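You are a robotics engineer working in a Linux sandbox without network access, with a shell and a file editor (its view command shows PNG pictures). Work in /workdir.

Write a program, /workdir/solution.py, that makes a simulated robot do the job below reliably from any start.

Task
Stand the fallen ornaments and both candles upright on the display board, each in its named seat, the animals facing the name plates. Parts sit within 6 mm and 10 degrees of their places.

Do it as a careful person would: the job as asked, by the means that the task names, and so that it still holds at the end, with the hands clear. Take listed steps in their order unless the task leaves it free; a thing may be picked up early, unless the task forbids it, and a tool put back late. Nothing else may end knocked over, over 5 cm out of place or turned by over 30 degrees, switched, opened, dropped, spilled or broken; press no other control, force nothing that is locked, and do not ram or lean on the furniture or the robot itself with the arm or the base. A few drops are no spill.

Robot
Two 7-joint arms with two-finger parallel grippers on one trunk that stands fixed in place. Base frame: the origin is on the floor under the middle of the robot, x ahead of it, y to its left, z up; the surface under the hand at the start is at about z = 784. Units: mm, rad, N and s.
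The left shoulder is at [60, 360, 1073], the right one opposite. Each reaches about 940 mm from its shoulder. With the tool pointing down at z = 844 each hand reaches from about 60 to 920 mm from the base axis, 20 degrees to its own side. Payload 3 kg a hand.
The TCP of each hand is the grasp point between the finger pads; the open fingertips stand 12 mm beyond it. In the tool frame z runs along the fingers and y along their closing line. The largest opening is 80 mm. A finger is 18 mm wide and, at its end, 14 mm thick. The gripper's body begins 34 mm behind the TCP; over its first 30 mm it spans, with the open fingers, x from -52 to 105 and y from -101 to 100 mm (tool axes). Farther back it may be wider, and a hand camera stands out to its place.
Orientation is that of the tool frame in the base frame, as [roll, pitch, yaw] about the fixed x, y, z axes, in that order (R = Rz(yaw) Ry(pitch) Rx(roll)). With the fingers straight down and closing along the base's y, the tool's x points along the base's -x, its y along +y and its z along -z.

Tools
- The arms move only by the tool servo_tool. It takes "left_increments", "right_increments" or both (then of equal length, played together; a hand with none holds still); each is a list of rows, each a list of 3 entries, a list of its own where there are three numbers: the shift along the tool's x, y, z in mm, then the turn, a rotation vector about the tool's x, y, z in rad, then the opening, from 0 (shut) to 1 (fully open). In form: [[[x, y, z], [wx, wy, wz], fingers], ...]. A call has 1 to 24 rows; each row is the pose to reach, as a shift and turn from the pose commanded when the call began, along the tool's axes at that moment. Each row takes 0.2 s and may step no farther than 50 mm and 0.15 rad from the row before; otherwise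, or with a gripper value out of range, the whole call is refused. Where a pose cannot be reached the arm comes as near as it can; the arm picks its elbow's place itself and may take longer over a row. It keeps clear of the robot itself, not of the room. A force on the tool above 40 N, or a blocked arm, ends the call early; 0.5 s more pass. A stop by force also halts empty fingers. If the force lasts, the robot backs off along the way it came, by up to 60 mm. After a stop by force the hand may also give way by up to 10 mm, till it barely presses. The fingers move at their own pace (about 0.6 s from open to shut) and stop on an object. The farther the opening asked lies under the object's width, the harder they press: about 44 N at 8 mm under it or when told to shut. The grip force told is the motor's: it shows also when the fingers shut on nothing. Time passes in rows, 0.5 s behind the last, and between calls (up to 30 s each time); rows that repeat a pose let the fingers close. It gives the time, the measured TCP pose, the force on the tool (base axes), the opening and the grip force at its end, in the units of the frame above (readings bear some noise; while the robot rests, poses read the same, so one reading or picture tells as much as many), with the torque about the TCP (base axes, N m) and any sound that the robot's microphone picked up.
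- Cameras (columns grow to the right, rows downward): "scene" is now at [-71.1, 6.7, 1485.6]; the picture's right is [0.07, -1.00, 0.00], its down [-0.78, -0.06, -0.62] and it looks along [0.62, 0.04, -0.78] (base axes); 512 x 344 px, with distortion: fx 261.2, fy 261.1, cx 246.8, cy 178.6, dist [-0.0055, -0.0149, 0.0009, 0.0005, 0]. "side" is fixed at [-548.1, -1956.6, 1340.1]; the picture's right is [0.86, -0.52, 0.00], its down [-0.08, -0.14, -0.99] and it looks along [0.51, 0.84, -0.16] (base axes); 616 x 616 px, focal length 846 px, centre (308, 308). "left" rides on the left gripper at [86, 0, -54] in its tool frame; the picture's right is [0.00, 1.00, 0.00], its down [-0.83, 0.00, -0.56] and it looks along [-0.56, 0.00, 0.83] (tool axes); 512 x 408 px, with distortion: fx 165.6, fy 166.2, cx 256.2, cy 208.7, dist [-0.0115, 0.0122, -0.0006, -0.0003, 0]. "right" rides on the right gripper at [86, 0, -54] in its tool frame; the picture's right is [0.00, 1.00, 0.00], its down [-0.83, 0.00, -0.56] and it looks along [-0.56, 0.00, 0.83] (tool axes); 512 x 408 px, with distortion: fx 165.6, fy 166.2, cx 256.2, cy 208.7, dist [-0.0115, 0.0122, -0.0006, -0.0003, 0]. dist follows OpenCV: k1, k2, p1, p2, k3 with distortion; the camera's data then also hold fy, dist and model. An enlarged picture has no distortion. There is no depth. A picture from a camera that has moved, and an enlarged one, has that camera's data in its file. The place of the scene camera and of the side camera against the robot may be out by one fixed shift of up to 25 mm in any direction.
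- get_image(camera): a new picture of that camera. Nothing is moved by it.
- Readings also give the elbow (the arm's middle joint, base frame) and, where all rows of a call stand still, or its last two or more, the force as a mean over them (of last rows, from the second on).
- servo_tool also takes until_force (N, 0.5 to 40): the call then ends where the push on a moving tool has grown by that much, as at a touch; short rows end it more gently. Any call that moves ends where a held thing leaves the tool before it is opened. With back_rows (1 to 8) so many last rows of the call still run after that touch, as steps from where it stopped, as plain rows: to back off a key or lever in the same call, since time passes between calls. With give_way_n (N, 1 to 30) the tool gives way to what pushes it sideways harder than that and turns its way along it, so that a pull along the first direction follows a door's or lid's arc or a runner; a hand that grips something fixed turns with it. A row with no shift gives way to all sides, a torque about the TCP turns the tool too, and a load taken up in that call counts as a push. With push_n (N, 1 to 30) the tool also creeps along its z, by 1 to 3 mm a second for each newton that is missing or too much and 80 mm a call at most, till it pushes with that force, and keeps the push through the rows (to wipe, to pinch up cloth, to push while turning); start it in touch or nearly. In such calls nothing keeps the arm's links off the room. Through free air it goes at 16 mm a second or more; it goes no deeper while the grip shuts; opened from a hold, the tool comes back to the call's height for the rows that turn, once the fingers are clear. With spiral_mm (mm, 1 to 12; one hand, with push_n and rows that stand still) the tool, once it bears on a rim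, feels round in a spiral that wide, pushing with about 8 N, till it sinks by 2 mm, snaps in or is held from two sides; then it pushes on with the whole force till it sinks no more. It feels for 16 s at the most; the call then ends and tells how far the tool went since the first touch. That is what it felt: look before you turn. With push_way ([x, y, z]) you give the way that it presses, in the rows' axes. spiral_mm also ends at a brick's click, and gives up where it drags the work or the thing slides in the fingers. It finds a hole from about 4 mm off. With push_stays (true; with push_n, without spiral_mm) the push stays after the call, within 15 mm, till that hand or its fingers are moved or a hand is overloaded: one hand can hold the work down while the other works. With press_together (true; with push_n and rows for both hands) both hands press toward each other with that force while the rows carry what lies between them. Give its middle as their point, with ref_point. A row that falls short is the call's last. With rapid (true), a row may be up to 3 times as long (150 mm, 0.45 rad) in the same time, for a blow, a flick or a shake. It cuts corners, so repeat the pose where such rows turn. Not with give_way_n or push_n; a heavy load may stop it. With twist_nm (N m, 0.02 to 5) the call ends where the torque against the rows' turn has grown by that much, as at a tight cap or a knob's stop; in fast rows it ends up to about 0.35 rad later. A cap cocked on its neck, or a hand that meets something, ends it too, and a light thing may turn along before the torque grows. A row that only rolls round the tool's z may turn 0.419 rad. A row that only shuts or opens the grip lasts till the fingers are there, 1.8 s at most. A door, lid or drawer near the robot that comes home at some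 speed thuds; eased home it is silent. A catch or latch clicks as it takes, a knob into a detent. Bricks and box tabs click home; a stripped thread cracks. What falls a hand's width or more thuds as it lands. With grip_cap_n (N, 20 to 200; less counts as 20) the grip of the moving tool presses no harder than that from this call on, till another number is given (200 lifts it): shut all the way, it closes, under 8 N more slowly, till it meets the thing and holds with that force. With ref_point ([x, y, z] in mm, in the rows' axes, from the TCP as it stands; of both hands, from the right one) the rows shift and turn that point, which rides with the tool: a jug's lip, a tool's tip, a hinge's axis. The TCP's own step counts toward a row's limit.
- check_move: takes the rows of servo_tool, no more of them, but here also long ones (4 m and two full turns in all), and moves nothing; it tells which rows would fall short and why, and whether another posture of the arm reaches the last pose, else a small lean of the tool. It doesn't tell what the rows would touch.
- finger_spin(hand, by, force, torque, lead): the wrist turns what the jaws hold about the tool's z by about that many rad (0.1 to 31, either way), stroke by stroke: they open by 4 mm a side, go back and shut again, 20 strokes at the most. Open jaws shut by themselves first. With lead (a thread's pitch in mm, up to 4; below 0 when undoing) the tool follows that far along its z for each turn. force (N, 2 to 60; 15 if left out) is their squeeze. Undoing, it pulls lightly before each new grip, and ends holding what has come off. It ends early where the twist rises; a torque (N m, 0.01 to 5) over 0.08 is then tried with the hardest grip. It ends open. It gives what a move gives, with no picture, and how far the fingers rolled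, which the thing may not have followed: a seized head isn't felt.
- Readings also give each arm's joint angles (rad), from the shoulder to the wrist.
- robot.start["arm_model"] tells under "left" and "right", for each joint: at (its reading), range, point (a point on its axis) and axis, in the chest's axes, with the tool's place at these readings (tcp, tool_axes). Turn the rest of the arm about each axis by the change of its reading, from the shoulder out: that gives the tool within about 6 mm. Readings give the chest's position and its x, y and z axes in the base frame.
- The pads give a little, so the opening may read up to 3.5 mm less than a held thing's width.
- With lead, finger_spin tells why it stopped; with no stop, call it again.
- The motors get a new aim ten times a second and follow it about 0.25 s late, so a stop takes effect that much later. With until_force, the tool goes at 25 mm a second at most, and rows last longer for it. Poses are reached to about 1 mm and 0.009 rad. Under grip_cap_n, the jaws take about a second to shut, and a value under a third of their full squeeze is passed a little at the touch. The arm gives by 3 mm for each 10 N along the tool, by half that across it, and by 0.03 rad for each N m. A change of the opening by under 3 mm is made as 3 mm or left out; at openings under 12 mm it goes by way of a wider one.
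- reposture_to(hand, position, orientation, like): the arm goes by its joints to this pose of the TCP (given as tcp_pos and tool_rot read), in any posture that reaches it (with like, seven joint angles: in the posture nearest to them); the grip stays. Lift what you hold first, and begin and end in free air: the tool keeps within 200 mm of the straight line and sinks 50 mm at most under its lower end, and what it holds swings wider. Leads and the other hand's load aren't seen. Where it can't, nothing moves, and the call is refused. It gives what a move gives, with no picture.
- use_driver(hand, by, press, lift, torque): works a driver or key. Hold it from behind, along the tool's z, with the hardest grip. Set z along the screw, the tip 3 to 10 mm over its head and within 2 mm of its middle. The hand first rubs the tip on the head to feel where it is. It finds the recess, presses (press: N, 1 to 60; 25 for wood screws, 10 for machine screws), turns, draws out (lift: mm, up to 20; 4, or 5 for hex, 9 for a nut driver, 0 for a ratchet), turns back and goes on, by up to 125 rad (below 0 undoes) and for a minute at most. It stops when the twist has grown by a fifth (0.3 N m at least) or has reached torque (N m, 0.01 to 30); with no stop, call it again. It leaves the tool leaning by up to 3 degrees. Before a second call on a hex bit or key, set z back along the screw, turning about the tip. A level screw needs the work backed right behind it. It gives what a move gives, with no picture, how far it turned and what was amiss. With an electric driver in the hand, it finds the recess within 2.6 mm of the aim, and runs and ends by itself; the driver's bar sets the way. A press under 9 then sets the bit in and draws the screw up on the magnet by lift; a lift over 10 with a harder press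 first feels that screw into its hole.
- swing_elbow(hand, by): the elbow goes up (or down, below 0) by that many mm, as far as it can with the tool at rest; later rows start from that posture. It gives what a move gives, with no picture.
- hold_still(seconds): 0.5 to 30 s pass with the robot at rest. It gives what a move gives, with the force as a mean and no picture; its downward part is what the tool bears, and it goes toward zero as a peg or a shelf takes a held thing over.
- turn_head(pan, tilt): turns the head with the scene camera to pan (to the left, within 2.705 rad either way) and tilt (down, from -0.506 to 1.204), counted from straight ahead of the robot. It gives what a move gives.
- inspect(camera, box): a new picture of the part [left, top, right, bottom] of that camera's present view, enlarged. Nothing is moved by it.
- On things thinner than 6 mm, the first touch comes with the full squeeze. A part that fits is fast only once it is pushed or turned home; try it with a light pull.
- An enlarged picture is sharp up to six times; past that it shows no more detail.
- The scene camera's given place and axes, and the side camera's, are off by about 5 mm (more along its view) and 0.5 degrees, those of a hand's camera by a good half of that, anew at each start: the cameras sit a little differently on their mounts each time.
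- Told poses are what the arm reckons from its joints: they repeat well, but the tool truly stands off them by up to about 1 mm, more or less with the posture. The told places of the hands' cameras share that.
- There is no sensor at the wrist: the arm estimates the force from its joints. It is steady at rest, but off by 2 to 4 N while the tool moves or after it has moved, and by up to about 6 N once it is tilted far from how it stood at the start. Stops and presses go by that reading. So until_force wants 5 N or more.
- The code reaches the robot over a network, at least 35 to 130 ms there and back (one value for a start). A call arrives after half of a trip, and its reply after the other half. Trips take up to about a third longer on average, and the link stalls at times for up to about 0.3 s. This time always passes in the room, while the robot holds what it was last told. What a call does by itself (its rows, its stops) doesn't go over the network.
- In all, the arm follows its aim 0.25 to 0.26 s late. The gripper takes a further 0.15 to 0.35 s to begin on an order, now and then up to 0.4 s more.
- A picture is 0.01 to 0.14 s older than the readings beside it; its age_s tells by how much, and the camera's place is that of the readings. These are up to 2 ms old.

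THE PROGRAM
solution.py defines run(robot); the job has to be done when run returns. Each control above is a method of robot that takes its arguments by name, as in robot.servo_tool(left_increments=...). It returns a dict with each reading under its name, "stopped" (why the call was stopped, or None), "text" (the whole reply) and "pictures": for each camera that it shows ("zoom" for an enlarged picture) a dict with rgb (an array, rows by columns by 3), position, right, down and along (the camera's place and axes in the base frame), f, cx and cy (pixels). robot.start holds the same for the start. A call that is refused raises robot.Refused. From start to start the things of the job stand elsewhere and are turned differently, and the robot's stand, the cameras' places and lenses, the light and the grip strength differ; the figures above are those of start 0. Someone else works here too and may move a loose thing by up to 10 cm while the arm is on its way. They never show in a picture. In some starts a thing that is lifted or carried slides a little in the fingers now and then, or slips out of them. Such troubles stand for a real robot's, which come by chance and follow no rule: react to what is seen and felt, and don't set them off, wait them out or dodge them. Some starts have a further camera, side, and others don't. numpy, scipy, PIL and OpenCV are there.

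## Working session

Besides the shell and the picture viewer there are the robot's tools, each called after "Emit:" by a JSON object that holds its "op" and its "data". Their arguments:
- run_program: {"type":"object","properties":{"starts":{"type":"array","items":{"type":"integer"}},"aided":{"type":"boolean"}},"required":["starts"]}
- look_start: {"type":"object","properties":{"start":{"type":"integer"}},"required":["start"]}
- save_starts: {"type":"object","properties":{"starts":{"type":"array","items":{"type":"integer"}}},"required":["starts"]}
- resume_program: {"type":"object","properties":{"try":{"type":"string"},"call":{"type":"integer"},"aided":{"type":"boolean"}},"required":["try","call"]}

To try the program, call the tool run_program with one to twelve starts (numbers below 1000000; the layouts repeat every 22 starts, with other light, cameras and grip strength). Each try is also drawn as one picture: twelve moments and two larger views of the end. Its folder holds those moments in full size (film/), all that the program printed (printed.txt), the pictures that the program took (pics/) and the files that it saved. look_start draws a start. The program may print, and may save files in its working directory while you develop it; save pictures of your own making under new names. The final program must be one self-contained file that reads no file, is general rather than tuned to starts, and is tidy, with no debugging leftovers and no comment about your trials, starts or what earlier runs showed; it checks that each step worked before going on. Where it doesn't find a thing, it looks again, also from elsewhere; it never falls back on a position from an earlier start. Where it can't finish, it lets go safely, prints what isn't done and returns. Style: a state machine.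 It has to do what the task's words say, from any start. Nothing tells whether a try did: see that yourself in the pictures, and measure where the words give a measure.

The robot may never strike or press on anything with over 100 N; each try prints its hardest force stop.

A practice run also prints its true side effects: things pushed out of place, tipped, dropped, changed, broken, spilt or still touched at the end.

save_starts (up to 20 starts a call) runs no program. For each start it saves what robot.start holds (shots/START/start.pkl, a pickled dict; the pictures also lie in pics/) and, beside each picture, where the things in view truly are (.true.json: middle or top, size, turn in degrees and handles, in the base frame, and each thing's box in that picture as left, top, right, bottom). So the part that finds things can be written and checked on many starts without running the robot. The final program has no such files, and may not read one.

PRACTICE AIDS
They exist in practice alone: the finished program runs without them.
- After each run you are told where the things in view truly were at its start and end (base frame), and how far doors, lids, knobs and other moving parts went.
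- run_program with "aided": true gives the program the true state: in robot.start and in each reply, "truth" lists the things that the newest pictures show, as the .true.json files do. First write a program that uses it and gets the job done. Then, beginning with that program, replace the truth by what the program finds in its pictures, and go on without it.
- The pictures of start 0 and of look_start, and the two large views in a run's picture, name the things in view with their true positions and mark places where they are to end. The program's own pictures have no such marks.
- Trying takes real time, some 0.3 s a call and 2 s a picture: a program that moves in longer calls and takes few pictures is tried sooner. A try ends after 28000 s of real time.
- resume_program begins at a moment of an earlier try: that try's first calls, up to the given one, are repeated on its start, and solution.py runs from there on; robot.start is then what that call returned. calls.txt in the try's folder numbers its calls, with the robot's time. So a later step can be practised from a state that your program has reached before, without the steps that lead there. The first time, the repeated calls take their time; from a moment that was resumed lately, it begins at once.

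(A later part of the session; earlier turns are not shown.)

```bash
cd /workdir && cat src/40_hand.py src/50_camera.py src/52_board.py
```

```text
# -------------------------------------------------------------------- motion

TRAVEL_MARGIN = 22.0
FREE_GAP = 18.0
TOUCH_N, PULL_N, GRIP_N = 7.0, 15.0, 40.0


class Hand:
    """One arm with its gripper: readings, planned travel and guarded straight moves."""

    def __init__(self, cell, name):
        start = cell.robot.start
        self.cell, self.name = cell, name
        self.arm = Arm(start["arm_model"][name], pose(np.array(start["chest axes"]).T, start["chest position"]))
        self.fingers = min(1.0, start[name + "_width"] / OPENING)
        self.load = self.grasp = None
        self.random = np.random.default_rng(0)
        joints, costs = self.arm.postures(hanging((310, math.copysign(420, self.arm.shoulder[1]), 1080))[None])
        self.home = joints[0, costs[0].argmin()]

    def reading(self, key):
        return self.cell.readings[f"{self.name}_{key}"]

    @property
    def tool(self):
        return pose(Rotation.from_euler("xyz", self.reading("tool_rot")).as_matrix(), self.reading("tcp_pos"))

    @property
    def joints(self):
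        return np.array(self.reading("joint angles"))

    @property
    def width(self):
        return self.reading("width")

    @property
    def other(self):
        return self.cell.hands[HANDS[1 - HANDS.index(self.name)]]

    @property
    def load_pose(self):
        return self.tool @ inverse(self.grasp.tool)

    @property
    def lost_load(self):
        return self.load is not None and self.width < 0.5 * self.load.shape.least_width

    def load_balls(self):
        """The balls of the held thing in the tool frame."""
        return move_balls(inverse(self.grasp.tool), self.load.shape.balls) if self.load else None

    def solid(self, joints=None, opening=None, gripper=True):
        """Boxes and balls of this arm, as an obstacle to the other one."""
        tools, links = self.arm.outline((self.joints if joints is None else joints)[None])
        balls = [links[0], self.arm.column, move_balls(tools[0], WRIST_BALLS)]
        if not gripper:
            return [], balls
        if self.load:
            balls.append(move_balls(tools[0], self.load_balls()))
        return Gripper.at(self.width if opening is None else opening).boxes.moved(tools[0]), balls

    def gap(self, joints, obstacles, opening, load=None):
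        """Clearance of the whole arm and of a load (balls in the tool frame) at each posture."""
        tools, links = self.arm.outline(joints)
        gap = np.minimum(obstacles.hand_gap(tools, opening), obstacles.ball_gap(links))
        gap = np.minimum(gap, ball_gaps(move_balls(tools, Gripper.at(opening).points[::3]), self.arm.column))
        if load is not None:
            load = move_balls(tools, load)
            own = [ball_gaps(one[None], np.vstack([arm[:-4], self.arm.column]))[0] for one, arm in zip(load, links)]
            gap = np.minimum(gap, np.minimum(obstacles.ball_gap(load), own))
        return gap

    def way_free(self, a, b, obstacles, margin):
        joints = np.linspace(a, b, int(np.abs(b - a).max() / 0.045) + 2)
        load = self.load_balls()
        return all(self.gap(part, obstacles, self.width, load).min() >= margin
                   for part in (joints[2::5], joints) if len(part))

    def detours(self, start, goal, count, spread):
        """Postures that put the tool above or beside its straight way."""
        mix = np.clip(self.random.uniform(-0.2, 1.2, (count, 1)), 0, 1)
        joints = start + (goal - start) * mix + self.random.normal(0, spread, (count, 7))
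        tools = self.arm.outline(np.vstack([start, goal, joints]))[0]
        offsets = self.random.uniform((-200, -120, 0), (80, 120, 300), (count, 3)) * self.random.random((count, 1)) ** 0.7
        tools[2:, :3, 3] = tools[0, :3, 3] + (tools[1, :3, 3] - tools[0, :3, 3]) * mix + offsets
        joints, found = self.arm.refine(tools[2:], joints, 12, False)
        return joints[found]

    def find_way(self, goal, obstacles):
        """Postures to pass on a clear way to the goal: a lazily checked road map."""
        start, load = self.joints, self.load_balls()
        ends = self.gap(np.array([start, goal]), obstacles, self.width, load)
        margin = min(TRAVEL_MARGIN, ends.min() - 0.25 * abs(ends.min()) - 1)
        if self.way_free(start, goal, obstacles, margin):
            return [goal]
        for count, spread in ((50, 0.05), (120, 0.25), (240, 0.6)):
            nodes = np.vstack([start, goal, self.detours(start, goal, count, spread)])
            gaps = self.gap(nodes, obstacles, self.width, load)
            usable = (gaps > margin + 3) | (np.arange(len(nodes)) < 2)
            nodes, toll = nodes[usable], np.maximum(0, 50 - gaps[usable]) / 100
            height = self.arm.outline(nodes)[0][:, 2, 3]
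            toll += (height - height.min()) / (250 if self.load else 1000)
            length = cdist(*[nodes * (1.5, 1.5, 1, 1.2, 0.7, 0.7, 0.4)] * 2) + 0.2 + (toll[:, None] + toll[None]) / 2
            checked = set()
            for _ in range(3 * count):
                total, before = dijkstra(length, indices=0, return_predecessors=True)
                if not np.isfinite(total[1]):
                    break
                way = [1]
                while way[0] != 0:
                    way.insert(0, before[way[0]])
                for a, b in zip(way, way[1:]):
                    if (a, b) not in checked and not self.way_free(nodes[a], nodes[b], obstacles, margin):
                        length[a, b] = length[b, a] = 0
                        break
                    checked.add((a, b))
                else:
                    return list(nodes[way[1:]])
        raise Trouble(f"no clear way for the {self.name} hand")

    def hops(self, a, b):
        """Splits a way in joint space until the tool stays near the straight line of each piece."""
        places = self.arm.outline(np.linspace(a, b, 11))[0][:, :3, 3]
        astray = np.linalg.norm(places - np.linspace(places[0], places[-1], 11), axis=1).max()
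        if astray < 130 and places[:, 2].min() > places[[0, -1], 2].min() - 30:
            return [b]
        return self.hops(a, (a + b) / 2) + self.hops((a + b) / 2, b)

    def travel(self, goal, tool=None, obstacles=None):
        """Goes through free air to a posture."""
        way = [self.joints] + self.find_way(goal, obstacles or self.cell.obstacles(self))
        stops = [hop for a, b in zip(way, way[1:]) for hop in self.hops(a, b)]
        tools = self.arm.outline(np.array(stops))[0]
        if tool is not None:
            tools[-1] = tool
        for joints, target in zip(stops, tools):
            reply = self.cell.call("reposture_to", hand=self.name, position=target[:3, 3].tolist(), like=joints.tolist(),
                                   orientation=Rotation.from_matrix(target[:3, :3]).as_euler("xyz").tolist())
            self.check(reply)
            if difference(self.tool, target)[0] > 8:
                raise Trouble(f"the {self.name} hand did not arrive")

    def park(self):
        if np.abs(self.joints - self.home).max() > 0.15:
            self.travel(self.home)

    def check(self, reply):
        if self.lost_load:
            raise Trouble(f"the {self.load.name} slipped out of the {self.name} hand")
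        if reply["stopped"]:
            raise Trouble(reply["stopped"])

    def line(self, target, step=25.0, touch=None):
        """Moves straight to the target. With touch (N) it ends at a touch, and then returns True."""
        options = {"until_force": touch} if touch else {}
        while True:
            change = inverse(self.tool) @ target
            shift, spin = change[:3, 3], rotvec(change[:3, :3])
            count = max(1, math.ceil(max(np.linalg.norm(shift) / step, np.linalg.norm(spin) / 0.1)))
            rows = [[(shift * k / count).tolist(), (spin * k / count).tolist(), self.fingers]
                    for k in range(1, min(count, 24) + 1)]
            reply = self.cell.call("servo_tool", **{self.name + "_increments": rows}, **options)
            if touch and "as much as was asked" in (reply["stopped"] or ""):
                self.check({"stopped": None})
                return True
            self.check(reply)
            if count <= 24:
                break
        distance, angle = difference(self.tool, target)
        if distance > 6 or angle > 3:
            raise Trouble(f"the {self.name} hand fell short")
        return False

    def feel(self, target, step=4.0):
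        """Moves toward the target until a touch that recurs at once. Returns how far it is from the target."""
        for attempt in range(5):
            before = self.tool
            if not self.line(target, step, TOUCH_N) or (attempt and difference(before, self.tool)[0] < 2):
                break
        return difference(self.tool, target)[0]

    def withdraw(self):
        """Leaves a tight place by the straight ways that have the most room."""
        obstacles, load = self.cell.obstacles(self), self.load_balls()
        for _ in range(4):
            if self.gap(self.joints[None], obstacles, self.width, load)[0] > FREE_GAP:
                return
            tool, options = self.tool, []
            back, inward = -tool[:3, 2], unit((self.arm.shoulder - tool[:3, 3]) * (1, 0.3, 0))
            ways = [Z, Z + 0.4 * inward, Z + inward]
            if load is None or back[2] > 0.3:
                ways += [back, back + Z, 3 * back + Z, back + inward]
            for way, toll in zip(unit(ways), (0, 0.1, 0.2, 0.05, 0.1, 0.1, 0.2)):
                tools = np.array([shifted(tool, way * distance) for distance in (3, 8, 15, 24, 35, 50)])
                path = self.arm.follow(self.joints, tools)
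                if path is not None:
                    options.append((np.exp(-self.gap(path, obstacles, self.width, load) / 8).sum() + toll, tools[-1]))
            if not options:
                return
            self.line(min(options, key=lambda one: one[0])[1], 6, PULL_N)

    def settle(self, target):
        """Moves straight to the target and takes out the error that remains."""
        for _ in range(3):
            distance, angle = difference(self.tool, target)
            if distance < 0.35 and angle < 0.25:
                break
            self.line(target)

    def open(self, opening):
        self.fingers = float(np.clip(opening / OPENING, 0, 1))
        for _ in range(3):
            if abs(self.width - self.fingers * OPENING) > 2:
                self.cell.call("servo_tool", **{self.name + "_increments": [[[0, 0, 0], [0, 0, 0], self.fingers]]})

    def shut(self):
        self.fingers = 0.0
        for _ in range(3):
            self.cell.call("servo_tool", grip_cap_n=GRIP_N, **{self.name + "_increments": [[[0, 0, 0], [0, 0, 0], 0.0]]})
            if self.reading("gripper_force") > 0.5 * GRIP_N:
                break
        return self.width


# ------------------------------------------------------------------- cameras

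# A tone is (brightness against the picture's median, redness, blueness), all logarithmic: mean and spread.
TABLE_TONE = np.array([0, 0.01, -0.11])
COLOURS = {
    "ochre": ((-0.3, 0.27, -0.75), (0.5, 0.08, 0.18)), "brown": ((-0.9, 0.43, -0.45), (0.4, 0.09, 0.13)),
    "gold": ((-0.1, 0.25, -0.68), (0.6, 0.12, 0.22)), "orange": ((-0.1, 0.76, -0.85), (0.5, 0.17, 0.2)),
    "green": ((-0.3, -0.42, -0.23), (0.45, 0.09, 0.09)), "slate": ((-0.35, -0.09, 0.05), (0.4, 0.045, 0.05)),
    "black": ((-1.3, -0.02, -0.02), (0.3, 0.07, 0.07)), "white": ((0.4, -0.04, -0.01), (0.45, 0.035, 0.04)),
    "grey": ((-0.4, -0.05, -0.01), (0.4, 0.035, 0.04)), "leaf": ((-0.7, -0.35, -0.6), (0.6, 0.2, 0.3)),
    "pale": ((0.5, 0.01, -0.1), (0.4, 0.06, 0.12))}
OUTWARD_MIXES = {"gold": (0, -1, 2), "pale": (0, 1, -2)}
SURROUNDINGS = (
    ((0, 0.01, -0.1), (0.45, 0.035, 0.045)),      # table and tray
    ((-0.2, 0.22, -0.18), (0.4, 0.08, 0.07)),     # wood
    ((-0.4, -0.2, -0.12), (0.4, 0.06, 0.05)),     # felt
    ((0.5, 0.08, -0.32), (0.4, 0.05, 0.08)),      # name plates
    ((0, 0, -0.2), (1.5, 0.8, 0.8)))              # anything else


def camera_frame(picture):
    axes = np.array([picture["right"], picture["down"], picture["along"]]).T
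    return pose(Rotation.from_matrix(axes).as_matrix(), picture["position"])


class View:
    """An undistorted picture, with the parts of the robot that stood in its way."""

    def __init__(self, camera, picture, boxes, balls):
        self.camera, self.boxes, self.balls = camera, Boxes(boxes), balls
        self.told = camera_frame(picture)
        self.focal, self.middle = picture["f"], np.array([picture["cx"], picture["cy"]]) - 0.5
        self.size = np.array(picture["rgb"].shape[1::-1])
        red, green, blue = np.log(cv2.GaussianBlur(picture["rgb"].astype(np.float32), (0, 0), 0.8) + 10).transpose(2, 0, 1)
        self.tones = np.dstack([(red + green + blue) / 3, red - green, blue - green])
        self.tints = {}

    def tint(self, colour):
        """The chance that each pixel shows this colour and not the surroundings."""
        def likelihood(mean, spread):
            return np.exp(-0.5 * (((tones - mean) / spread) ** 2).sum(2)) / np.prod(spread)

        if colour not in self.tints:
            tones = cv2.resize(self.tones, None, fx=0.5, fy=0.5, interpolation=cv2.INTER_AREA) - self.camera.cast
            tones[..., 0] -= np.median(tones[..., 0])
            tones = np.maximum(tones, (-1.4, -0.7, -0.9))
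            own = likelihood(*COLOURS[colour])
            chance = own / (own + sum(likelihood(*other) for other in SURROUNDINGS))
            self.tints[colour] = cv2.resize(chance.astype(np.float32), tuple(self.size))
        return self.tints[colour]

    @property
    def frame(self):
        return self.told @ self.camera.error

    @property
    def eye(self):
        return self.frame[:3, 3]

    @property
    def distance(self):
        """About how far off the table is in the middle of the picture."""
        return (self.eye[2] - TABLE_HEIGHT - 20) / max(-self.frame[2, 2], 0.4)

    def pixels(self, points):
        seen = apply(inverse(self.frame), points.reshape(-1, 3))
        pixels = seen[:, :2] / np.maximum(seen[:, 2:], 1e-3) * self.focal + self.middle
        return pixels.reshape(points.shape[:-1] + (2,))

    def inside(self, points):
        pixels = self.pixels(points)
        return ((pixels > 1) & (pixels < self.size - 2)).all(-1)

    def sample(self, image, points):
        """The image's values at a grid of points (rows, columns, 3)."""
        pixels = np.clip(self.pixels(points), -9, 9999).astype(np.float32)
        return cv2.remap(image, pixels[..., 0], pixels[..., 1], cv2.INTER_LINEAR, borderMode=cv2.BORDER_REPLICATE)

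    def sees(self, points, screens=()):
        """Which points are in the picture and hidden neither by the robot nor by the given balls."""
        flat, eye = points.reshape(-1, 3), self.eye
        hidden = screened(eye, flat, np.vstack([self.balls, *screens])) | self.boxes.cut(eye, flat, 1.5)
        return (self.inside(flat) & ~hidden).reshape(points.shape[:-1])

    def edges(self, points, normals, reach, mixes):
        """How far along each normal the nearest clear edge lies, and how clear it is (0 to 1).

        Only a rise of a point's mix of the tones counts; where the mix is all zero, any change does.
        """
        pixel = np.linalg.norm(points - self.eye, axis=1).mean() / self.focal
        step = max(0.2, pixel / 2)
        count = math.ceil(reach / step) + 4
        offsets = np.arange(-count, count + 1) * step
        rays = points[:, None] + normals[:, None] * offsets[:, None]
        slopes = ndimage.gaussian_filter1d(self.sample(self.tones, rays), 2, axis=1, order=1) * 5
        strength = np.where(mixes.any(1)[:, None], np.maximum(np.einsum("nsk,nk->ns", slopes, mixes), 0),
                            np.linalg.norm(slopes * (1, 2.5, 2), axis=2))
        best = (strength * np.exp(-0.5 * (offsets / reach) ** 2))[:, 4:-4].argmax(1) + 4
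        before, peak, after = (strength[np.arange(len(points)), best + k] for k in (-1, 0, 1))
        found = offsets[best] + step * np.clip(0.5 * (before - after) / np.minimum(before - 2 * peak + after, -1e-9), -1, 1)
        usable = self.inside(rays[:, [0, -1]]).all(1) & (np.abs(found) < reach)
        return found, np.minimum(peak / 0.15, 1) * usable


class Camera:
    """The head's camera or a hand's, with the error of its mount as far as that is known."""

    def __init__(self, cell, name):
        self.cell, self.name, self.hand = cell, name, cell.hands.get(name)
        self.error, self.cast = np.eye(4), np.zeros(3)
        self.adopt(cell.robot.start["pictures"][name])

    def adopt(self, picture):
        self.mount = inverse(self.hand.tool) @ camera_frame(picture) if self.hand else camera_frame(picture)
        self.focal, self.middle = picture["f"], np.array([picture["cx"], picture["cy"]])
        self.size = np.array(picture["rgb"].shape[1::-1])

    @property
    def frame(self):
        return (self.hand.tool @ self.mount if self.hand else self.mount) @ self.error

    def look(self, balls=None):
        """An enlarged picture of the given balls, or the whole picture."""
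        low, high = np.zeros(2), self.size
        if balls is not None:
            balls = move_balls(inverse(self.frame), np.array(balls, float).reshape(-1, 4))
            rim = (balls[:, None, :3] + balls[:, None, 3:] * np.vstack([np.eye(3), -np.eye(3)])).reshape(-1, 3)
            pixels = np.clip(rim[:, :2] / np.maximum(rim[:, 2:], 5) * self.focal + self.middle, 0, self.size)
            half = self.size * max(1 / 12, (np.ptp(pixels, axis=0) / self.size).max() / 2)
            middle = np.clip((pixels.min(0) + pixels.max(0)) / 2, half, self.size - half)
            low, high = middle - half, middle + half
        reply = self.cell.call("inspect", camera=self.name, box=[int(round(edge)) for edge in (*low, *high)])
        boxes, balls = [], []
        for hand in self.cell.hands.values():
            gripper = Gripper.at(hand.width)
            boxes += (gripper.in_view if hand is self.hand else gripper.boxes).moved(hand.tool)
            balls += hand.solid(gripper=False)[1]
        return View(self, reply["pictures"]["zoom"], boxes, np.vstack(balls))


def sensitivity(frame, points, normals):
    """How far each point moves along its normal for a small twist in the given frame."""
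    normals = normals @ frame[:3, :3]
    return np.hstack([normals, np.cross(apply(inverse(frame), points), normals)])


def robust(offsets, clearness, reach, worth):
    """Weights for the edges of one picture, which together count as so many independent ones."""
    weights = clearness / (1 + (offsets / (0.35 * reach)) ** 2)
    return np.sqrt(weights * min(1.0, worth / max(weights.sum(), 1e-9)))


# --------------------------------------------------------- finding the board

WOOD_RISES, LIGHT_FALLS = np.array([0, 2.0, 0]), np.array([-0.6, 0, 0])


def border(centre, half, is_round=False):
    """Points on the border of a rectangle or circle of the board, with their outward normals."""
    if is_round:
        angles = np.arange(40) * math.pi / 20
        normals = np.column_stack([np.cos(angles), np.sin(angles), 0 * angles])
        return centre + normals * half[0], normals
    sides = [(normal, along * t) for normal, along in ((X, Y), (-X, Y), (Y, X), (-Y, X)) for t in np.linspace(-0.75, 0.75, 10)]
    normals, spread = np.array(sides).transpose(1, 0, 2)
    return centre + (normals + spread) * (*half, 0), normals


def board_edges(board, eye, seats=SEATS):
    """Borders of the name plates and of the felt that shows in the seats: points, normals and kinds of edge."""
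    points, normals, kinds = [], [], []
    for seat in seats:
        rim, outward = border(seat.centre, seat.half, seat.round)
        wall_shows = ((apply(inverse(board), eye) - rim) * outward).sum(1) < 0
        plate, around = border(np.array([PLATE_X, seat.centre[1], PLATE_Z]), PLATE_HALF)
        points += [rim - np.outer(wall_shows, Z * FELT_DEPTH), plate]
        normals += [outward, around]
        kinds += [WOOD_RISES] * len(rim) + [LIGHT_FALLS] * len(plate)
    points, normals = apply(board, np.vstack(points)), np.vstack(normals) @ board[:3, :3].T
    return points, unit(np.cross(np.cross(Z, normals), eye - points)), np.array(kinds)


def match_board(view, near, reach, yaws, cell_size):
    """The board's frame where its drawing fits the picture best, and the correlation there."""
    def grid(half):
        x, y = np.meshgrid(*[np.arange(-n, n + 1) * cell_size for n in (half // cell_size)], indexing="ij")
        return np.dstack([x, y, 0 * x])

    drawn = grid(BOARD_HALF + 14)
    drawing = np.zeros(drawn.shape[:2] + (2,), np.float32)
    drawing[(np.abs(drawn[..., :2]) < BOARD_HALF).all(2)] = (0.4, 0.2)
    for seat in SEATS:
        offset = (drawn - seat.centre)[..., :2] / seat.half
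        drawing[np.linalg.norm(offset, 2 if seat.round else np.inf, axis=2) < 1] = (-0.2, 0)
        drawing[(np.abs(drawn[..., :2] - (PLATE_X, seat.centre[1])) < PLATE_HALF).all(2)] = (0.1, 0.35)
    ground, best = grid(BOARD_HALF + 14 + reach), (-1, None)
    for yaw in yaws:
        frame = near @ pose(turn(Z, yaw))
        points = apply(frame, ground.reshape(-1, 3)).reshape(ground.shape)
        seen = view.inside(points).astype(np.float32)
        tones = view.sample(view.tones, points)
        tones = np.dstack([tones[..., 1], -tones[..., 2] - 0.1]) * seen[..., None]
        product, energy, drawn_energy = (cv2.matchTemplate(a, b, cv2.TM_CCORR) for a, b in (
            (tones, drawing), ((tones ** 2).sum(2), np.ones_like(drawing[..., 0])), (seen, (drawing ** 2).sum(2))))
        scores = product / np.sqrt(np.abs(energy * drawn_energy) + 0.01 * (drawing ** 2).sum() ** 2)
        row, column = np.unravel_index(scores.argmax(), scores.shape)
        if scores.max() > best[0]:
            best = scores.max(), frame @ pose(None, ground[row, column] - drawn[0, 0])
    return best[1], best[0]


def calibrate(board, views, board_play, camera_play, screens=()):
    """Fits the board's frame and the cameras' errors to the edges in all views.

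    A play says how far (mm, then rad) each is expected to be off. Returns the board and the share of edges met.
    """
    cameras = list(dict.fromkeys(view.camera for view in views))
    before = [camera.error for camera in cameras]
    plays = np.concatenate([board_play] + [camera_play] * len(cameras) + [(0.6,) * 3 + (0.0003,) * 3] * len(views))
    first, change = board, np.zeros(len(plays))
    for reach in (8, 5, 3, 2, 2, 1.5):
        rows, wanted, met = [np.diag(1 / plays)], [-change / plays], []
        for number, view in enumerate(views):
            points, normals, kinds = board_edges(board, view.eye)
            seen = view.sees(points, screens)
            if seen.sum() < 20:
                continue
            points, normals = points[seen], normals[seen]
            offsets, clearness = view.edges(points, normals, reach, kinds[seen])
            row = np.zeros((len(points), len(plays)))
            row[:, :6] = sensitivity(board, points, normals)
            own = 6 * (1 + len(cameras) + number)
            for column in (6 + 6 * cameras.index(view.camera), own):
                row[:, column:column + 6] = -sensitivity(view.frame, points, normals)
            offsets -= row[:, own:own + 6] @ change[own:own + 6]
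            weights = robust(offsets, clearness, reach, 80) / 0.3
            rows.append(row * weights[:, None])
            wanted.append(offsets * weights)
            met.append((clearness > 0.5) & (np.abs(offsets) < 1))
        change += np.linalg.lstsq(np.vstack(rows), np.concatenate(wanted), rcond=None)[0]
        board = first @ twist(change[:6])
        for camera, error, part in zip(cameras, before, change[6:].reshape(-1, 6)):
            camera.error = error @ twist(part)
    return board, np.concatenate(met).mean() if met else 0.0
```

```bash
cd /workdir && cat src/54_finder.py src/60_cell.py src/62_reach.py src/64_survey.py
```

```text
# -------------------------------------------------------- finding the things

LYING_PLAY = np.array([30, 30, 2.5, 0.1, 0.1, 0.5])
STANDING_PLAY = np.array([30, 30, 2.0, 0.004, 0.004, 0.5])
HELD_PLAY = np.array([3, 0.8, 3, 0.08, 0.15, 0.05])
SEATED_PLAY = np.array([5, 5, 3, 0.06, 0.06, 0.15])
NEAR_SEARCH, WIDE_SEARCH = (6, 4, 3, 2, 1.5, 1.2), (12, 9, 6, 4, 3, 2, 1.5, 1.2)


def fit(shape, guess, views, play, screens=(), reaches=NEAR_SEARCH, pivot=None):
    """Moves a thing from the guess until its outline lies on the edges in the views.

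    The play says how far it may be off along and about the axes of the pivot (mm, then rad), which
    is its centre unless given. Each view may be shifted a little too, the head's more than a hand's.
    """
    plays = np.concatenate([play] + [[0.5 if view.camera.hand else 2.5] * 3 for view in views])
    pivot = pose(None, apply(guess, shape.centre)) if pivot is None else pivot
    axes, frame, change = pivot[:3, :3], guess, np.zeros(len(plays))
    for reach in reaches:
        rows, wanted = [np.diag(1 / plays)], [-change / plays]
        for number, view in enumerate(views):
            own = slice(6 + 3 * number, 9 + 3 * number)
            points, normals, mixes = visible_outline(shape, shifted(frame, change[own]), view, screens)
            if len(points) > 10:
                offsets, clearness = view.edges(points, normals, reach, mixes)
                weights = robust(offsets, clearness, reach, 40) / (0.1 + np.linalg.norm(points[0] - view.eye) / 700)
                row = np.zeros((len(points), len(plays)))
                row[:, :6], row[:, own] = sensitivity(shifted(pivot, axes @ change[:3] + change[own]), points, normals), normals
                rows.append(row * weights[:, None])
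                wanted.append(offsets * weights)
        change += np.linalg.lstsq(np.vstack(rows), np.concatenate(wanted), rcond=None)[0]
        frame = pivot @ twist(change[:6]) @ inverse(pivot) @ guess
    return frame


def is_upright(frame):
    return frame[2, 2] > math.cos(12 * DEG)


def levelled(frame):
    """The nearest pose that stands exactly upright."""
    return tool_pose(frame[:3, 3], Z, frame[:3, 1])


def fit_resting(shape, guess, views, screens, reaches=NEAR_SEARCH):
    guess, play = (levelled(guess), STANDING_PLAY) if is_upright(guess) else (guess, LYING_PLAY)
    return fit(shape, guess, views, play, screens, reaches)


def visible_outline(shape, frame, view, screens):
    if np.linalg.norm(apply(frame, shape.centre) - view.eye) < shape.radius + 5:
        return np.zeros((3, 0, 3))
    points, normals, parts = shape.outline(frame, view.eye)
    leaves = move_balls(frame, shape.foliage)
    seen = view.sees(points, [*screens, leaves])
    mixes = np.array([OUTWARD_MIXES.get(colour, (0, 0, 0)) for colour in [colour for colour, _ in shape.parts] + ["pale"]])
    return points[seen], normals[seen], mixes[parts[seen]]


def agreement(shape, frame, view, screens=()):
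    """How well the picture bears out a pose, from 0 to 1: by edges on the outline and by colour within it."""
    points, normals, mixes = visible_outline(shape, frame, view, screens)
    if len(points) < 25:
        return 0.0
    slack = max(0.8, np.linalg.norm(points[0] - view.eye) / view.focal)
    offsets, clearness = view.edges(points, normals, 3 * slack, mixes)
    on_edges = np.mean(np.minimum(1, 1.5 * clearness) * np.exp(-0.5 * (offsets / slack) ** 2))
    return float((0.65 * on_edges + 0.35 * colour_match(shape, frame, view, screens, on_edges)) * min(1, len(points) / 70))


def colour_match(shape, frame, view, screens, otherwise):
    """How well the shape's sign colour fills the parts that should have it, and keeps to them."""
    centre, cell_size = apply(frame, shape.centre), shape.radius / 25
    if shape.leafy:
        leaves = apply(frame, shape.foliage[:, :3])
        leaves = leaves[view.sees(leaves)]
        return min(1, 1.5 * view.sample(view.tint(shape.sign), leaves[None]).mean()) if len(leaves) else otherwise
    sight, distance = looking(view.eye, centre), np.linalg.norm(centre - view.eye)
    drawing = sketch(shape, inverse(sight) @ frame, distance / cell_size, 35)
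    plane = picture_plane(sight, distance, cell_size, 35)
    seen = view.sees(plane, screens) & ndimage.binary_dilation(drawing, iterations=6)
    own = np.isin(drawing, [number + 1 for number, (colour, _) in enumerate(shape.parts) if colour == shape.sign]) & seen
    if own.sum() < 30:
        return otherwise
    tint = view.sample(view.tint(shape.sign), plane)
    return math.sqrt(min(1, 1.6 * tint[own].mean())) * (tint[own].sum() + 1) / (tint[seen].sum() + 1)


def picture_plane(sight, distance, cell_size, half):
    """A square grid of points across a sight line."""
    steps = np.arange(-half, half + 1) * cell_size
    plane = np.dstack([*np.meshgrid(steps, steps), np.full((len(steps),) * 2, distance)])
    return apply(sight, plane.reshape(-1, 3)).reshape(plane.shape)


def spots(view, shape):
    """Sight lines to the places where the picture has the shape's sign colour, the strongest first."""
    size = 0.3 * view.focal * (150 if shape.leafy else shape.least_width) / view.distance
    chance = cv2.GaussianBlur(cv2.resize(view.tint(shape.sign), None, fx=0.25, fy=0.25, interpolation=cv2.INTER_AREA), (0, 0), size / 4)
    peaks = np.argwhere((chance == ndimage.maximum_filter(chance, int(size) + 3)) & (chance > 0.15))
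    peaks = peaks[np.argsort(-chance[tuple(peaks.T)])]
    rays = np.column_stack([(peaks[:, ::-1] * 4 + 1.5 - view.middle) / view.focal, np.ones(len(peaks))])
    return unit(rays) @ view.frame[:3, :3].T


def slopes_doubled(image, full):
    """Edge directions with doubled angles, so that their sense does not count; edges of 'full' strength give 1."""
    across, down = (cv2.Sobel(image, cv2.CV_32F, *way).reshape(image.shape[:2] + (-1,)) / 8 for way in ((1, 0), (0, 1)))
    doubled = np.dstack([(across ** 2 - down ** 2).sum(2), (2 * across * down).sum(2)])
    return doubled / (np.linalg.norm(doubled, axis=2, keepdims=True) + full ** 2)


def sketch(shape, local, scale, half):
    """Draws the thing as seen along z: for each pixel, the number of the part that shows (0 for none)."""
    corners = shape.silhouettes(local, 16)[0]
    pieces = [(one[:, 2].mean(), number + 1, one) for number, one in enumerate(corners)]
    pieces += [(0, len(corners) + 2, rim) for rim in shape.disc_rims(local, np.zeros(3))]
    circle = np.array([(math.cos(angle), math.sin(angle), 0) for angle in np.arange(10) * math.pi / 5])
    pieces += [(ball[2], len(corners) + 1, ball[:3] + circle * ball[3]) for ball in move_balls(local, shape.foliage)]
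    drawing = np.zeros((2 * half + 1,) * 2, np.uint8)
    for _, number, one in sorted(pieces, key=lambda piece: -piece[0]):
        pixels = one[:, :2] / np.maximum(one[:, 2:], 5) * scale + half
        cv2.fillConvexPoly(drawing, (pixels * 8).astype(np.int32), number, shift=3)
    return drawing


def guesses(view, shape, ray, ground, screens, count=6):
    """The resting poses about a sight line whose sketches match the picture best."""
    def on_ray(frame, ray):
        sign = apply(frame, shape.sign_centre)
        return shifted(frame, view.eye + ray * (sign[2] - view.eye[2]) / ray[2] - sign)

    leafy = shape.leafy
    cell_size, slack = (4.0, 20) if leafy else (2.0, 13)
    half = int((np.linalg.norm(shape.balls[:, :3] - shape.sign_centre, axis=1) + shape.balls[:, 3]).max() / cell_size) + 5
    sight, distance = looking(view.eye, view.eye + ray), (ground + (90 if leafy else 20) - view.eye[2]) / ray[2]
    plane = picture_plane(sight, distance, cell_size, half + slack)
    seen = view.sees(plane, screens).astype(np.float32)
    blur = max(0.5, 0.4 * cell_size * view.focal / distance)
    colours = [colour for colour, _ in shape.parts] + [shape.sign] + ["pale"] * bool(shape.discs)
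    tints = {colour: view.sample(cv2.GaussianBlur(view.tint(colour), (0, 0), blur), plane) for colour in set(colours)}
    gains = {colour: (tint - 0.35) * seen * (1 if colour == shape.sign else 0.4) for colour, tint in tints.items()}
    tones = view.sample(cv2.GaussianBlur(view.tones, (0, 0), blur), plane) * np.float32((1, 2.5, 2))
    slopes = slopes_doubled(tones, 0.06) * seen[..., None]
    numbers = {colour: np.array([False] + [one == colour for one in colours], np.float32) for colour in gains}
    found = []
    for rest in shape.rests:
        for yaw in range(0, 360 // (shape.folds if abs(rest[2, 2]) > 0.99 and not leafy else 1), 10):
            frame = on_ray(shape.resting(turn(Z, yaw) @ rest, Z * ground), ray)
            drawing = sketch(shape, inverse(sight) @ frame, distance / cell_size, half)
            body = ((drawing > 0) & (drawing != len(shape.parts) + 1)).astype(np.float32)
            contour = slopes_doubled(cv2.GaussianBlur(body, (0, 0), 0.9), 0.15)
            scores = cv2.matchTemplate(slopes, contour, cv2.TM_CCORR) * (6 if leafy else 1)
            for colour, gain in gains.items():
                scores += cv2.matchTemplate(gain, numbers[colour][drawing], cv2.TM_CCORR)
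            row, column = np.unravel_index(scores.argmax(), scores.shape)
            found.append((scores.max(), on_ray(frame, plane[row + half, column + half] - view.eye)))
    chosen = []
    for _, frame in sorted(found, key=lambda one: -one[0]):
        if len(chosen) < count and all(np.greater(difference(frame, other, shape.centre), (8, 14)).any() for other in chosen):
            chosen.append(frame)
    return chosen


# ------------------------------------------------------- what the robot knows

class Thing:
    """One thing of the job. Its pose is None while it is held or has not been found."""

    def __init__(self, name):
        self.name, self.shape = name, SHAPES[name]
        self.pose = self.picked_at = self.seat = None
        self.picks = self.setbacks = 0

    @property
    def balls(self):
        return move_balls(self.pose, self.shape.balls)

    @property
    def centre(self):
        return apply(self.pose, self.shape.centre)


class Cell:
    """The robot with its latest readings, and the places of everything round it."""

    def __init__(self, robot):
        self.robot, self.readings = robot, dict(robot.start)
        self.hands = {name: Hand(self, name) for name in HANDS}
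        self.cameras = {name: Camera(self, name) for name in HANDS + ("scene",)}
        self.things = [Thing(name) for name in ORDER]
        self.freshener = None
        self.board = None

    def call(self, control, **arguments):
        try:
            reply = getattr(self.robot, control)(**arguments)
        except self.robot.Refused as refusal:
            raise Trouble(f"{control} was refused: {refusal}") from None
        self.readings.update(reply)
        return reply

    def on_board(self, point):
        return (np.abs(apply(inverse(self.board), point)[:2]) < BOARD_HALF).all()

    def on_table(self, point):
        place = apply(inverse(self.board), point)[:2]
        return any((place > low).all() and (place < high).all() for low, high in TABLE_TOP)

    def ground(self, point):
        """About the height of what a thing at this place lies on."""
        return self.board[2, 3] - (2 if self.on_board(point) else BOARD_THICKNESS - 2)

    def placed(self, without=None):
        return [thing for thing in self.things if thing.pose is not None and thing is not without]

    def free_seats(self, thing):
        taken = [other.seat for other in self.things if other is not thing]
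        return [seat for seat in SEATS if seat.name == thing.name and seat not in taken]

    def screens(self, without=None):
        """The balls of everything that stands on the table."""
        freshener = [] if self.freshener is None else [move_balls(self.freshener, FRESHENER)]
        return [thing.balls for thing in self.placed(without)] + freshener

    def obstacles(self, hand=None, without=None, parked=False, more=()):
        """The room and the placed things, and for a given hand the other arm, as it stands or parked."""
        boxes = [(self.board, low, high) for low, high in FURNITURE] + [(np.eye(4), *ROBOT_STAND), *more]
        balls = [one + (0, 0, 0, 2) for one in self.screens(without)]
        if self.freshener is None:
            boxes.append((self.board, *BEHIND_BOARD))
        if hand:
            other_boxes, other_balls = hand.other.solid(hand.other.home if parked else None)
            boxes, balls = boxes + other_boxes, balls + other_balls
        return Obstacles(boxes, balls)


# ------------------------------------------------------------------ reaching

class Reach:
    """A hand's way to a goal: through free air to the entry, and straight on from there.

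    The planners add what it is for: the thing's place at the goal, the grasp on it and its purpose,
    the seat, or the other hand's reach to take the thing over.
    """

    def __init__(self, hand, way, joints, cost, number):
        self.hand, self.entry, self.goal = hand, way[0], way[-1]
        self.joints, self.cost, self.number = joints, cost, number
        self.place = self.grasp = self.purpose = self.seat = self.takes = None

    def enter(self):
        self.hand.travel(self.joints[0], self.entry)


def crowding(gaps, least, ample):
    """What it costs to pass this close to something; under the least gap it cannot be done."""
    return np.where(gaps < least, np.inf, 2 * (np.maximum(0, ample - gaps) / (ample - least)) ** 2)


def reaches(hand, ways, costs, obstacles, limit=192):
    """Yields those of the ways (n, k, 4, 4) that the arm can follow, roughly the cheapest first."""
    order, waiting = np.argsort(costs)[:min(limit, np.isfinite(costs).sum())], []
    while len(order):
        batch, order = order[:24], order[24:]
        joints, effort = hand.arm.postures(ways[batch, -1])
        links = hand.arm.outline(joints.reshape(-1, 7))[1]
        effort += crowding(obstacles.ball_gap(links), 10, 45).reshape(effort.shape)
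        effort += costs[batch, None] + 0.06 * np.abs(joints - hand.joints).sum(2)
        for number, postures, efforts in zip(batch, joints, effort):
            waiting += [(efforts[k], number, postures[k]) for k in np.argsort(efforts)[:min(3, np.isfinite(efforts).sum())]]
        waiting.sort(key=lambda one: one[0])
        while waiting and (not len(order) or waiting[0][0] < costs[order[0]] + 1):
            cost, number, posture = waiting.pop(0)
            path = hand.arm.follow(posture, ways[number])
            if path is None:
                continue
            tools, links = hand.arm.outline(path)
            own = ball_gaps(move_balls(tools, np.vstack([Gripper.at(OPENING).points, WRIST_BALLS])), hand.arm.column)
            if obstacles.ball_gap(links).min() > 8 and own.min() > 20:
                waiting = [one for one in waiting if one[1] != number]
                yield Reach(hand, ways[number], path, cost, number)


def viewpoints(hand, target, attitudes, distances):
    """Tool poses from which the hand's camera looks at the target; an attitude is (yaw, lean)."""
    mount = hand.cell.cameras[hand.name].mount
    tools = [hanging((0, 0, 0), yaw, lean) for yaw, lean in attitudes]
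    return np.array([shifted(tool, target - apply(tool @ mount, Z * distance)) for distance in distances for tool in tools])


def plan_look(hand, points, distance, earlier=(), subject=None):
    """A reach for a clear view of the points, from another side than the earlier eyes had."""
    cell, target = hand.cell, points.mean(0)
    attitudes = list(itertools.product(range(0, 360, 30), (0, 20, -20, 40)))
    tools = viewpoints(hand, target, attitudes, (distance, distance + 60, distance + 130))
    eyes = apply(tools, cell.cameras[hand.name].mount[:3, 3])
    leaves = [move_balls(subject.pose, subject.shape.foliage)] if subject else []
    obstacles, screens = cell.obstacles(hand, parked=True), np.vstack([hand.arm.column, *cell.screens(subject), *leaves])
    costs = crowding(obstacles.hand_gap(tools, hand.width), 20, 45) + np.linalg.norm(eyes - target, axis=1) / 120
    costs += [6 * screened(eye, points, screens).mean() for eye in eyes]
    costs += np.maximum(0, 0.7 - unit(eyes - target)[:, 2]) * 4
    for eye in earlier:
        apart = np.arccos(np.clip(unit(eyes - target) @ unit(eye - target), -1, 1)) / DEG
        costs += np.maximum(0, 50 - apart) / 12
    return next(reaches(hand, tools[:, None], costs, obstacles), None)


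# ---------------------------------------------------- looking round the table

BOARD_PLAY = (30, 30, 3, 0.0002, 0.0002, 0.05)
NEARBY_PLAY = (2, 2, 0.5, 0.0002, 0.0002, 0.003)
FIXED = (0.01,) * 3 + (0.00001,) * 3


def spot_board(cell):
    """Finds the board roughly with the head's camera. If that fails, the head turns and the hands draw back."""
    scene, (pan, tilt) = cell.cameras["scene"], cell.readings["head pan, tilt"]
    for draw_back in (False, True):
        for hand in cell.hands.values() if draw_back else ():
            hand.line(shifted(hand.tool, (min(0, 300 - hand.tool[0, 3]), 0, max(0, 1080 - hand.tool[2, 3]))), touch=TOUCH_N)
        for aside in (0, 0.35, -0.35):
            if abs(cell.readings["head pan, tilt"][0] - pan - aside) > 0.05:
                cell.call("turn_head", pan=pan + aside, tilt=tilt)
                scene.adopt(cell.call("get_image", camera="scene")["pictures"]["scene"])
            near = pose(None, (550, 0, TABLE_HEIGHT + BOARD_THICKNESS))
            board, score = match_board(scene.look(), near, 300, range(-24, 25, 3), 5)
            if score > 0.6:
                return board
    raise Trouble("the display board is not to be seen")


def board_balls(board, ys, radius):
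    return move_balls(board, np.array([(0, y, 0, radius) for y in ys], float))


def measure_cast(view, board):
    """The camera's colour cast, from the bare table in front of the board."""
    points = apply(board, [(x, y, -BOARD_THICKNESS) for x in range(-150, -80, 10) for y in range(-330, 331, 15)])
    points = points[view.sees(points)]
    if len(points) > 15:
        view.camera.cast[1:] = np.clip(np.median(view.sample(view.tones, points[None])[0], 0) - TABLE_TONE, -0.12, 0.12)[1:]


def board_views(hand):
    """Pictures of the board from several sides, taken with the hand's camera."""
    cell, views = hand.cell, []
    side = math.copysign(110, hand.arm.shoulder[1])
    for yaw, lean in ((0, 0), (0, 25), (80, 0), (170, -15), (-80, 0)):
        attitudes = [(yaw + more, lean) for more in (0, 15, -15)]
        tools = np.vstack([viewpoints(hand, apply(cell.board, (x, side, 0)), attitudes, (230, 270, 320)) for x in (-10, -70)])
        obstacles = cell.obstacles(hand)
        costs = crowding(obstacles.hand_gap(tools, hand.width), 25, 45) + np.arange(len(tools)) / 10
        reach = next(reaches(hand, tools[:, None], costs, obstacles), None)
        if reach:
            reach.enter()
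            views.append(cell.cameras[hand.name].look(board_balls(cell.board, (side - 130, side + 130), 100)))
            if len(views) == 1:
                board, score = match_board(views[0], cell.board, 60, range(-4, 5), 3)
                cell.board = board if score > 0.5 else cell.board
                measure_cast(views[0], cell.board)
    return views


def align_cameras(cell):
    """Finds the board exactly, and by it the errors in the mounts of all three cameras."""
    scene = cell.cameras["scene"]
    cell.board = spot_board(cell)
    views = []
    for hand in cell.hands.values():
        hand.other.park()
        views += board_views(hand)
        hand.park()
    cell.board, met = calibrate(cell.board, views, BOARD_PLAY, (4, 4, 4, 0.007, 0.007, 0.007), cell.screens())
    if met < 0.6:
        raise Trouble("the hands' cameras do not make out the board")
    whole = scene.look(board_balls(cell.board, (-300, 300), 130))
    seen, _ = match_board(whole, cell.board, 70, range(-3, 4), 3)
    scene.error = inverse(scene.mount) @ shifted(scene.frame, (cell.board - seen)[:3, 3])
    views = [scene.look(board_balls(cell.board, (y,), 100)) for y in (-220, 0, 220)]
    calibrate(cell.board, views, FIXED, (15, 15, 15, 0.009, 0.009, 0.009), cell.screens())
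    measure_cast(whole, cell.board)
```

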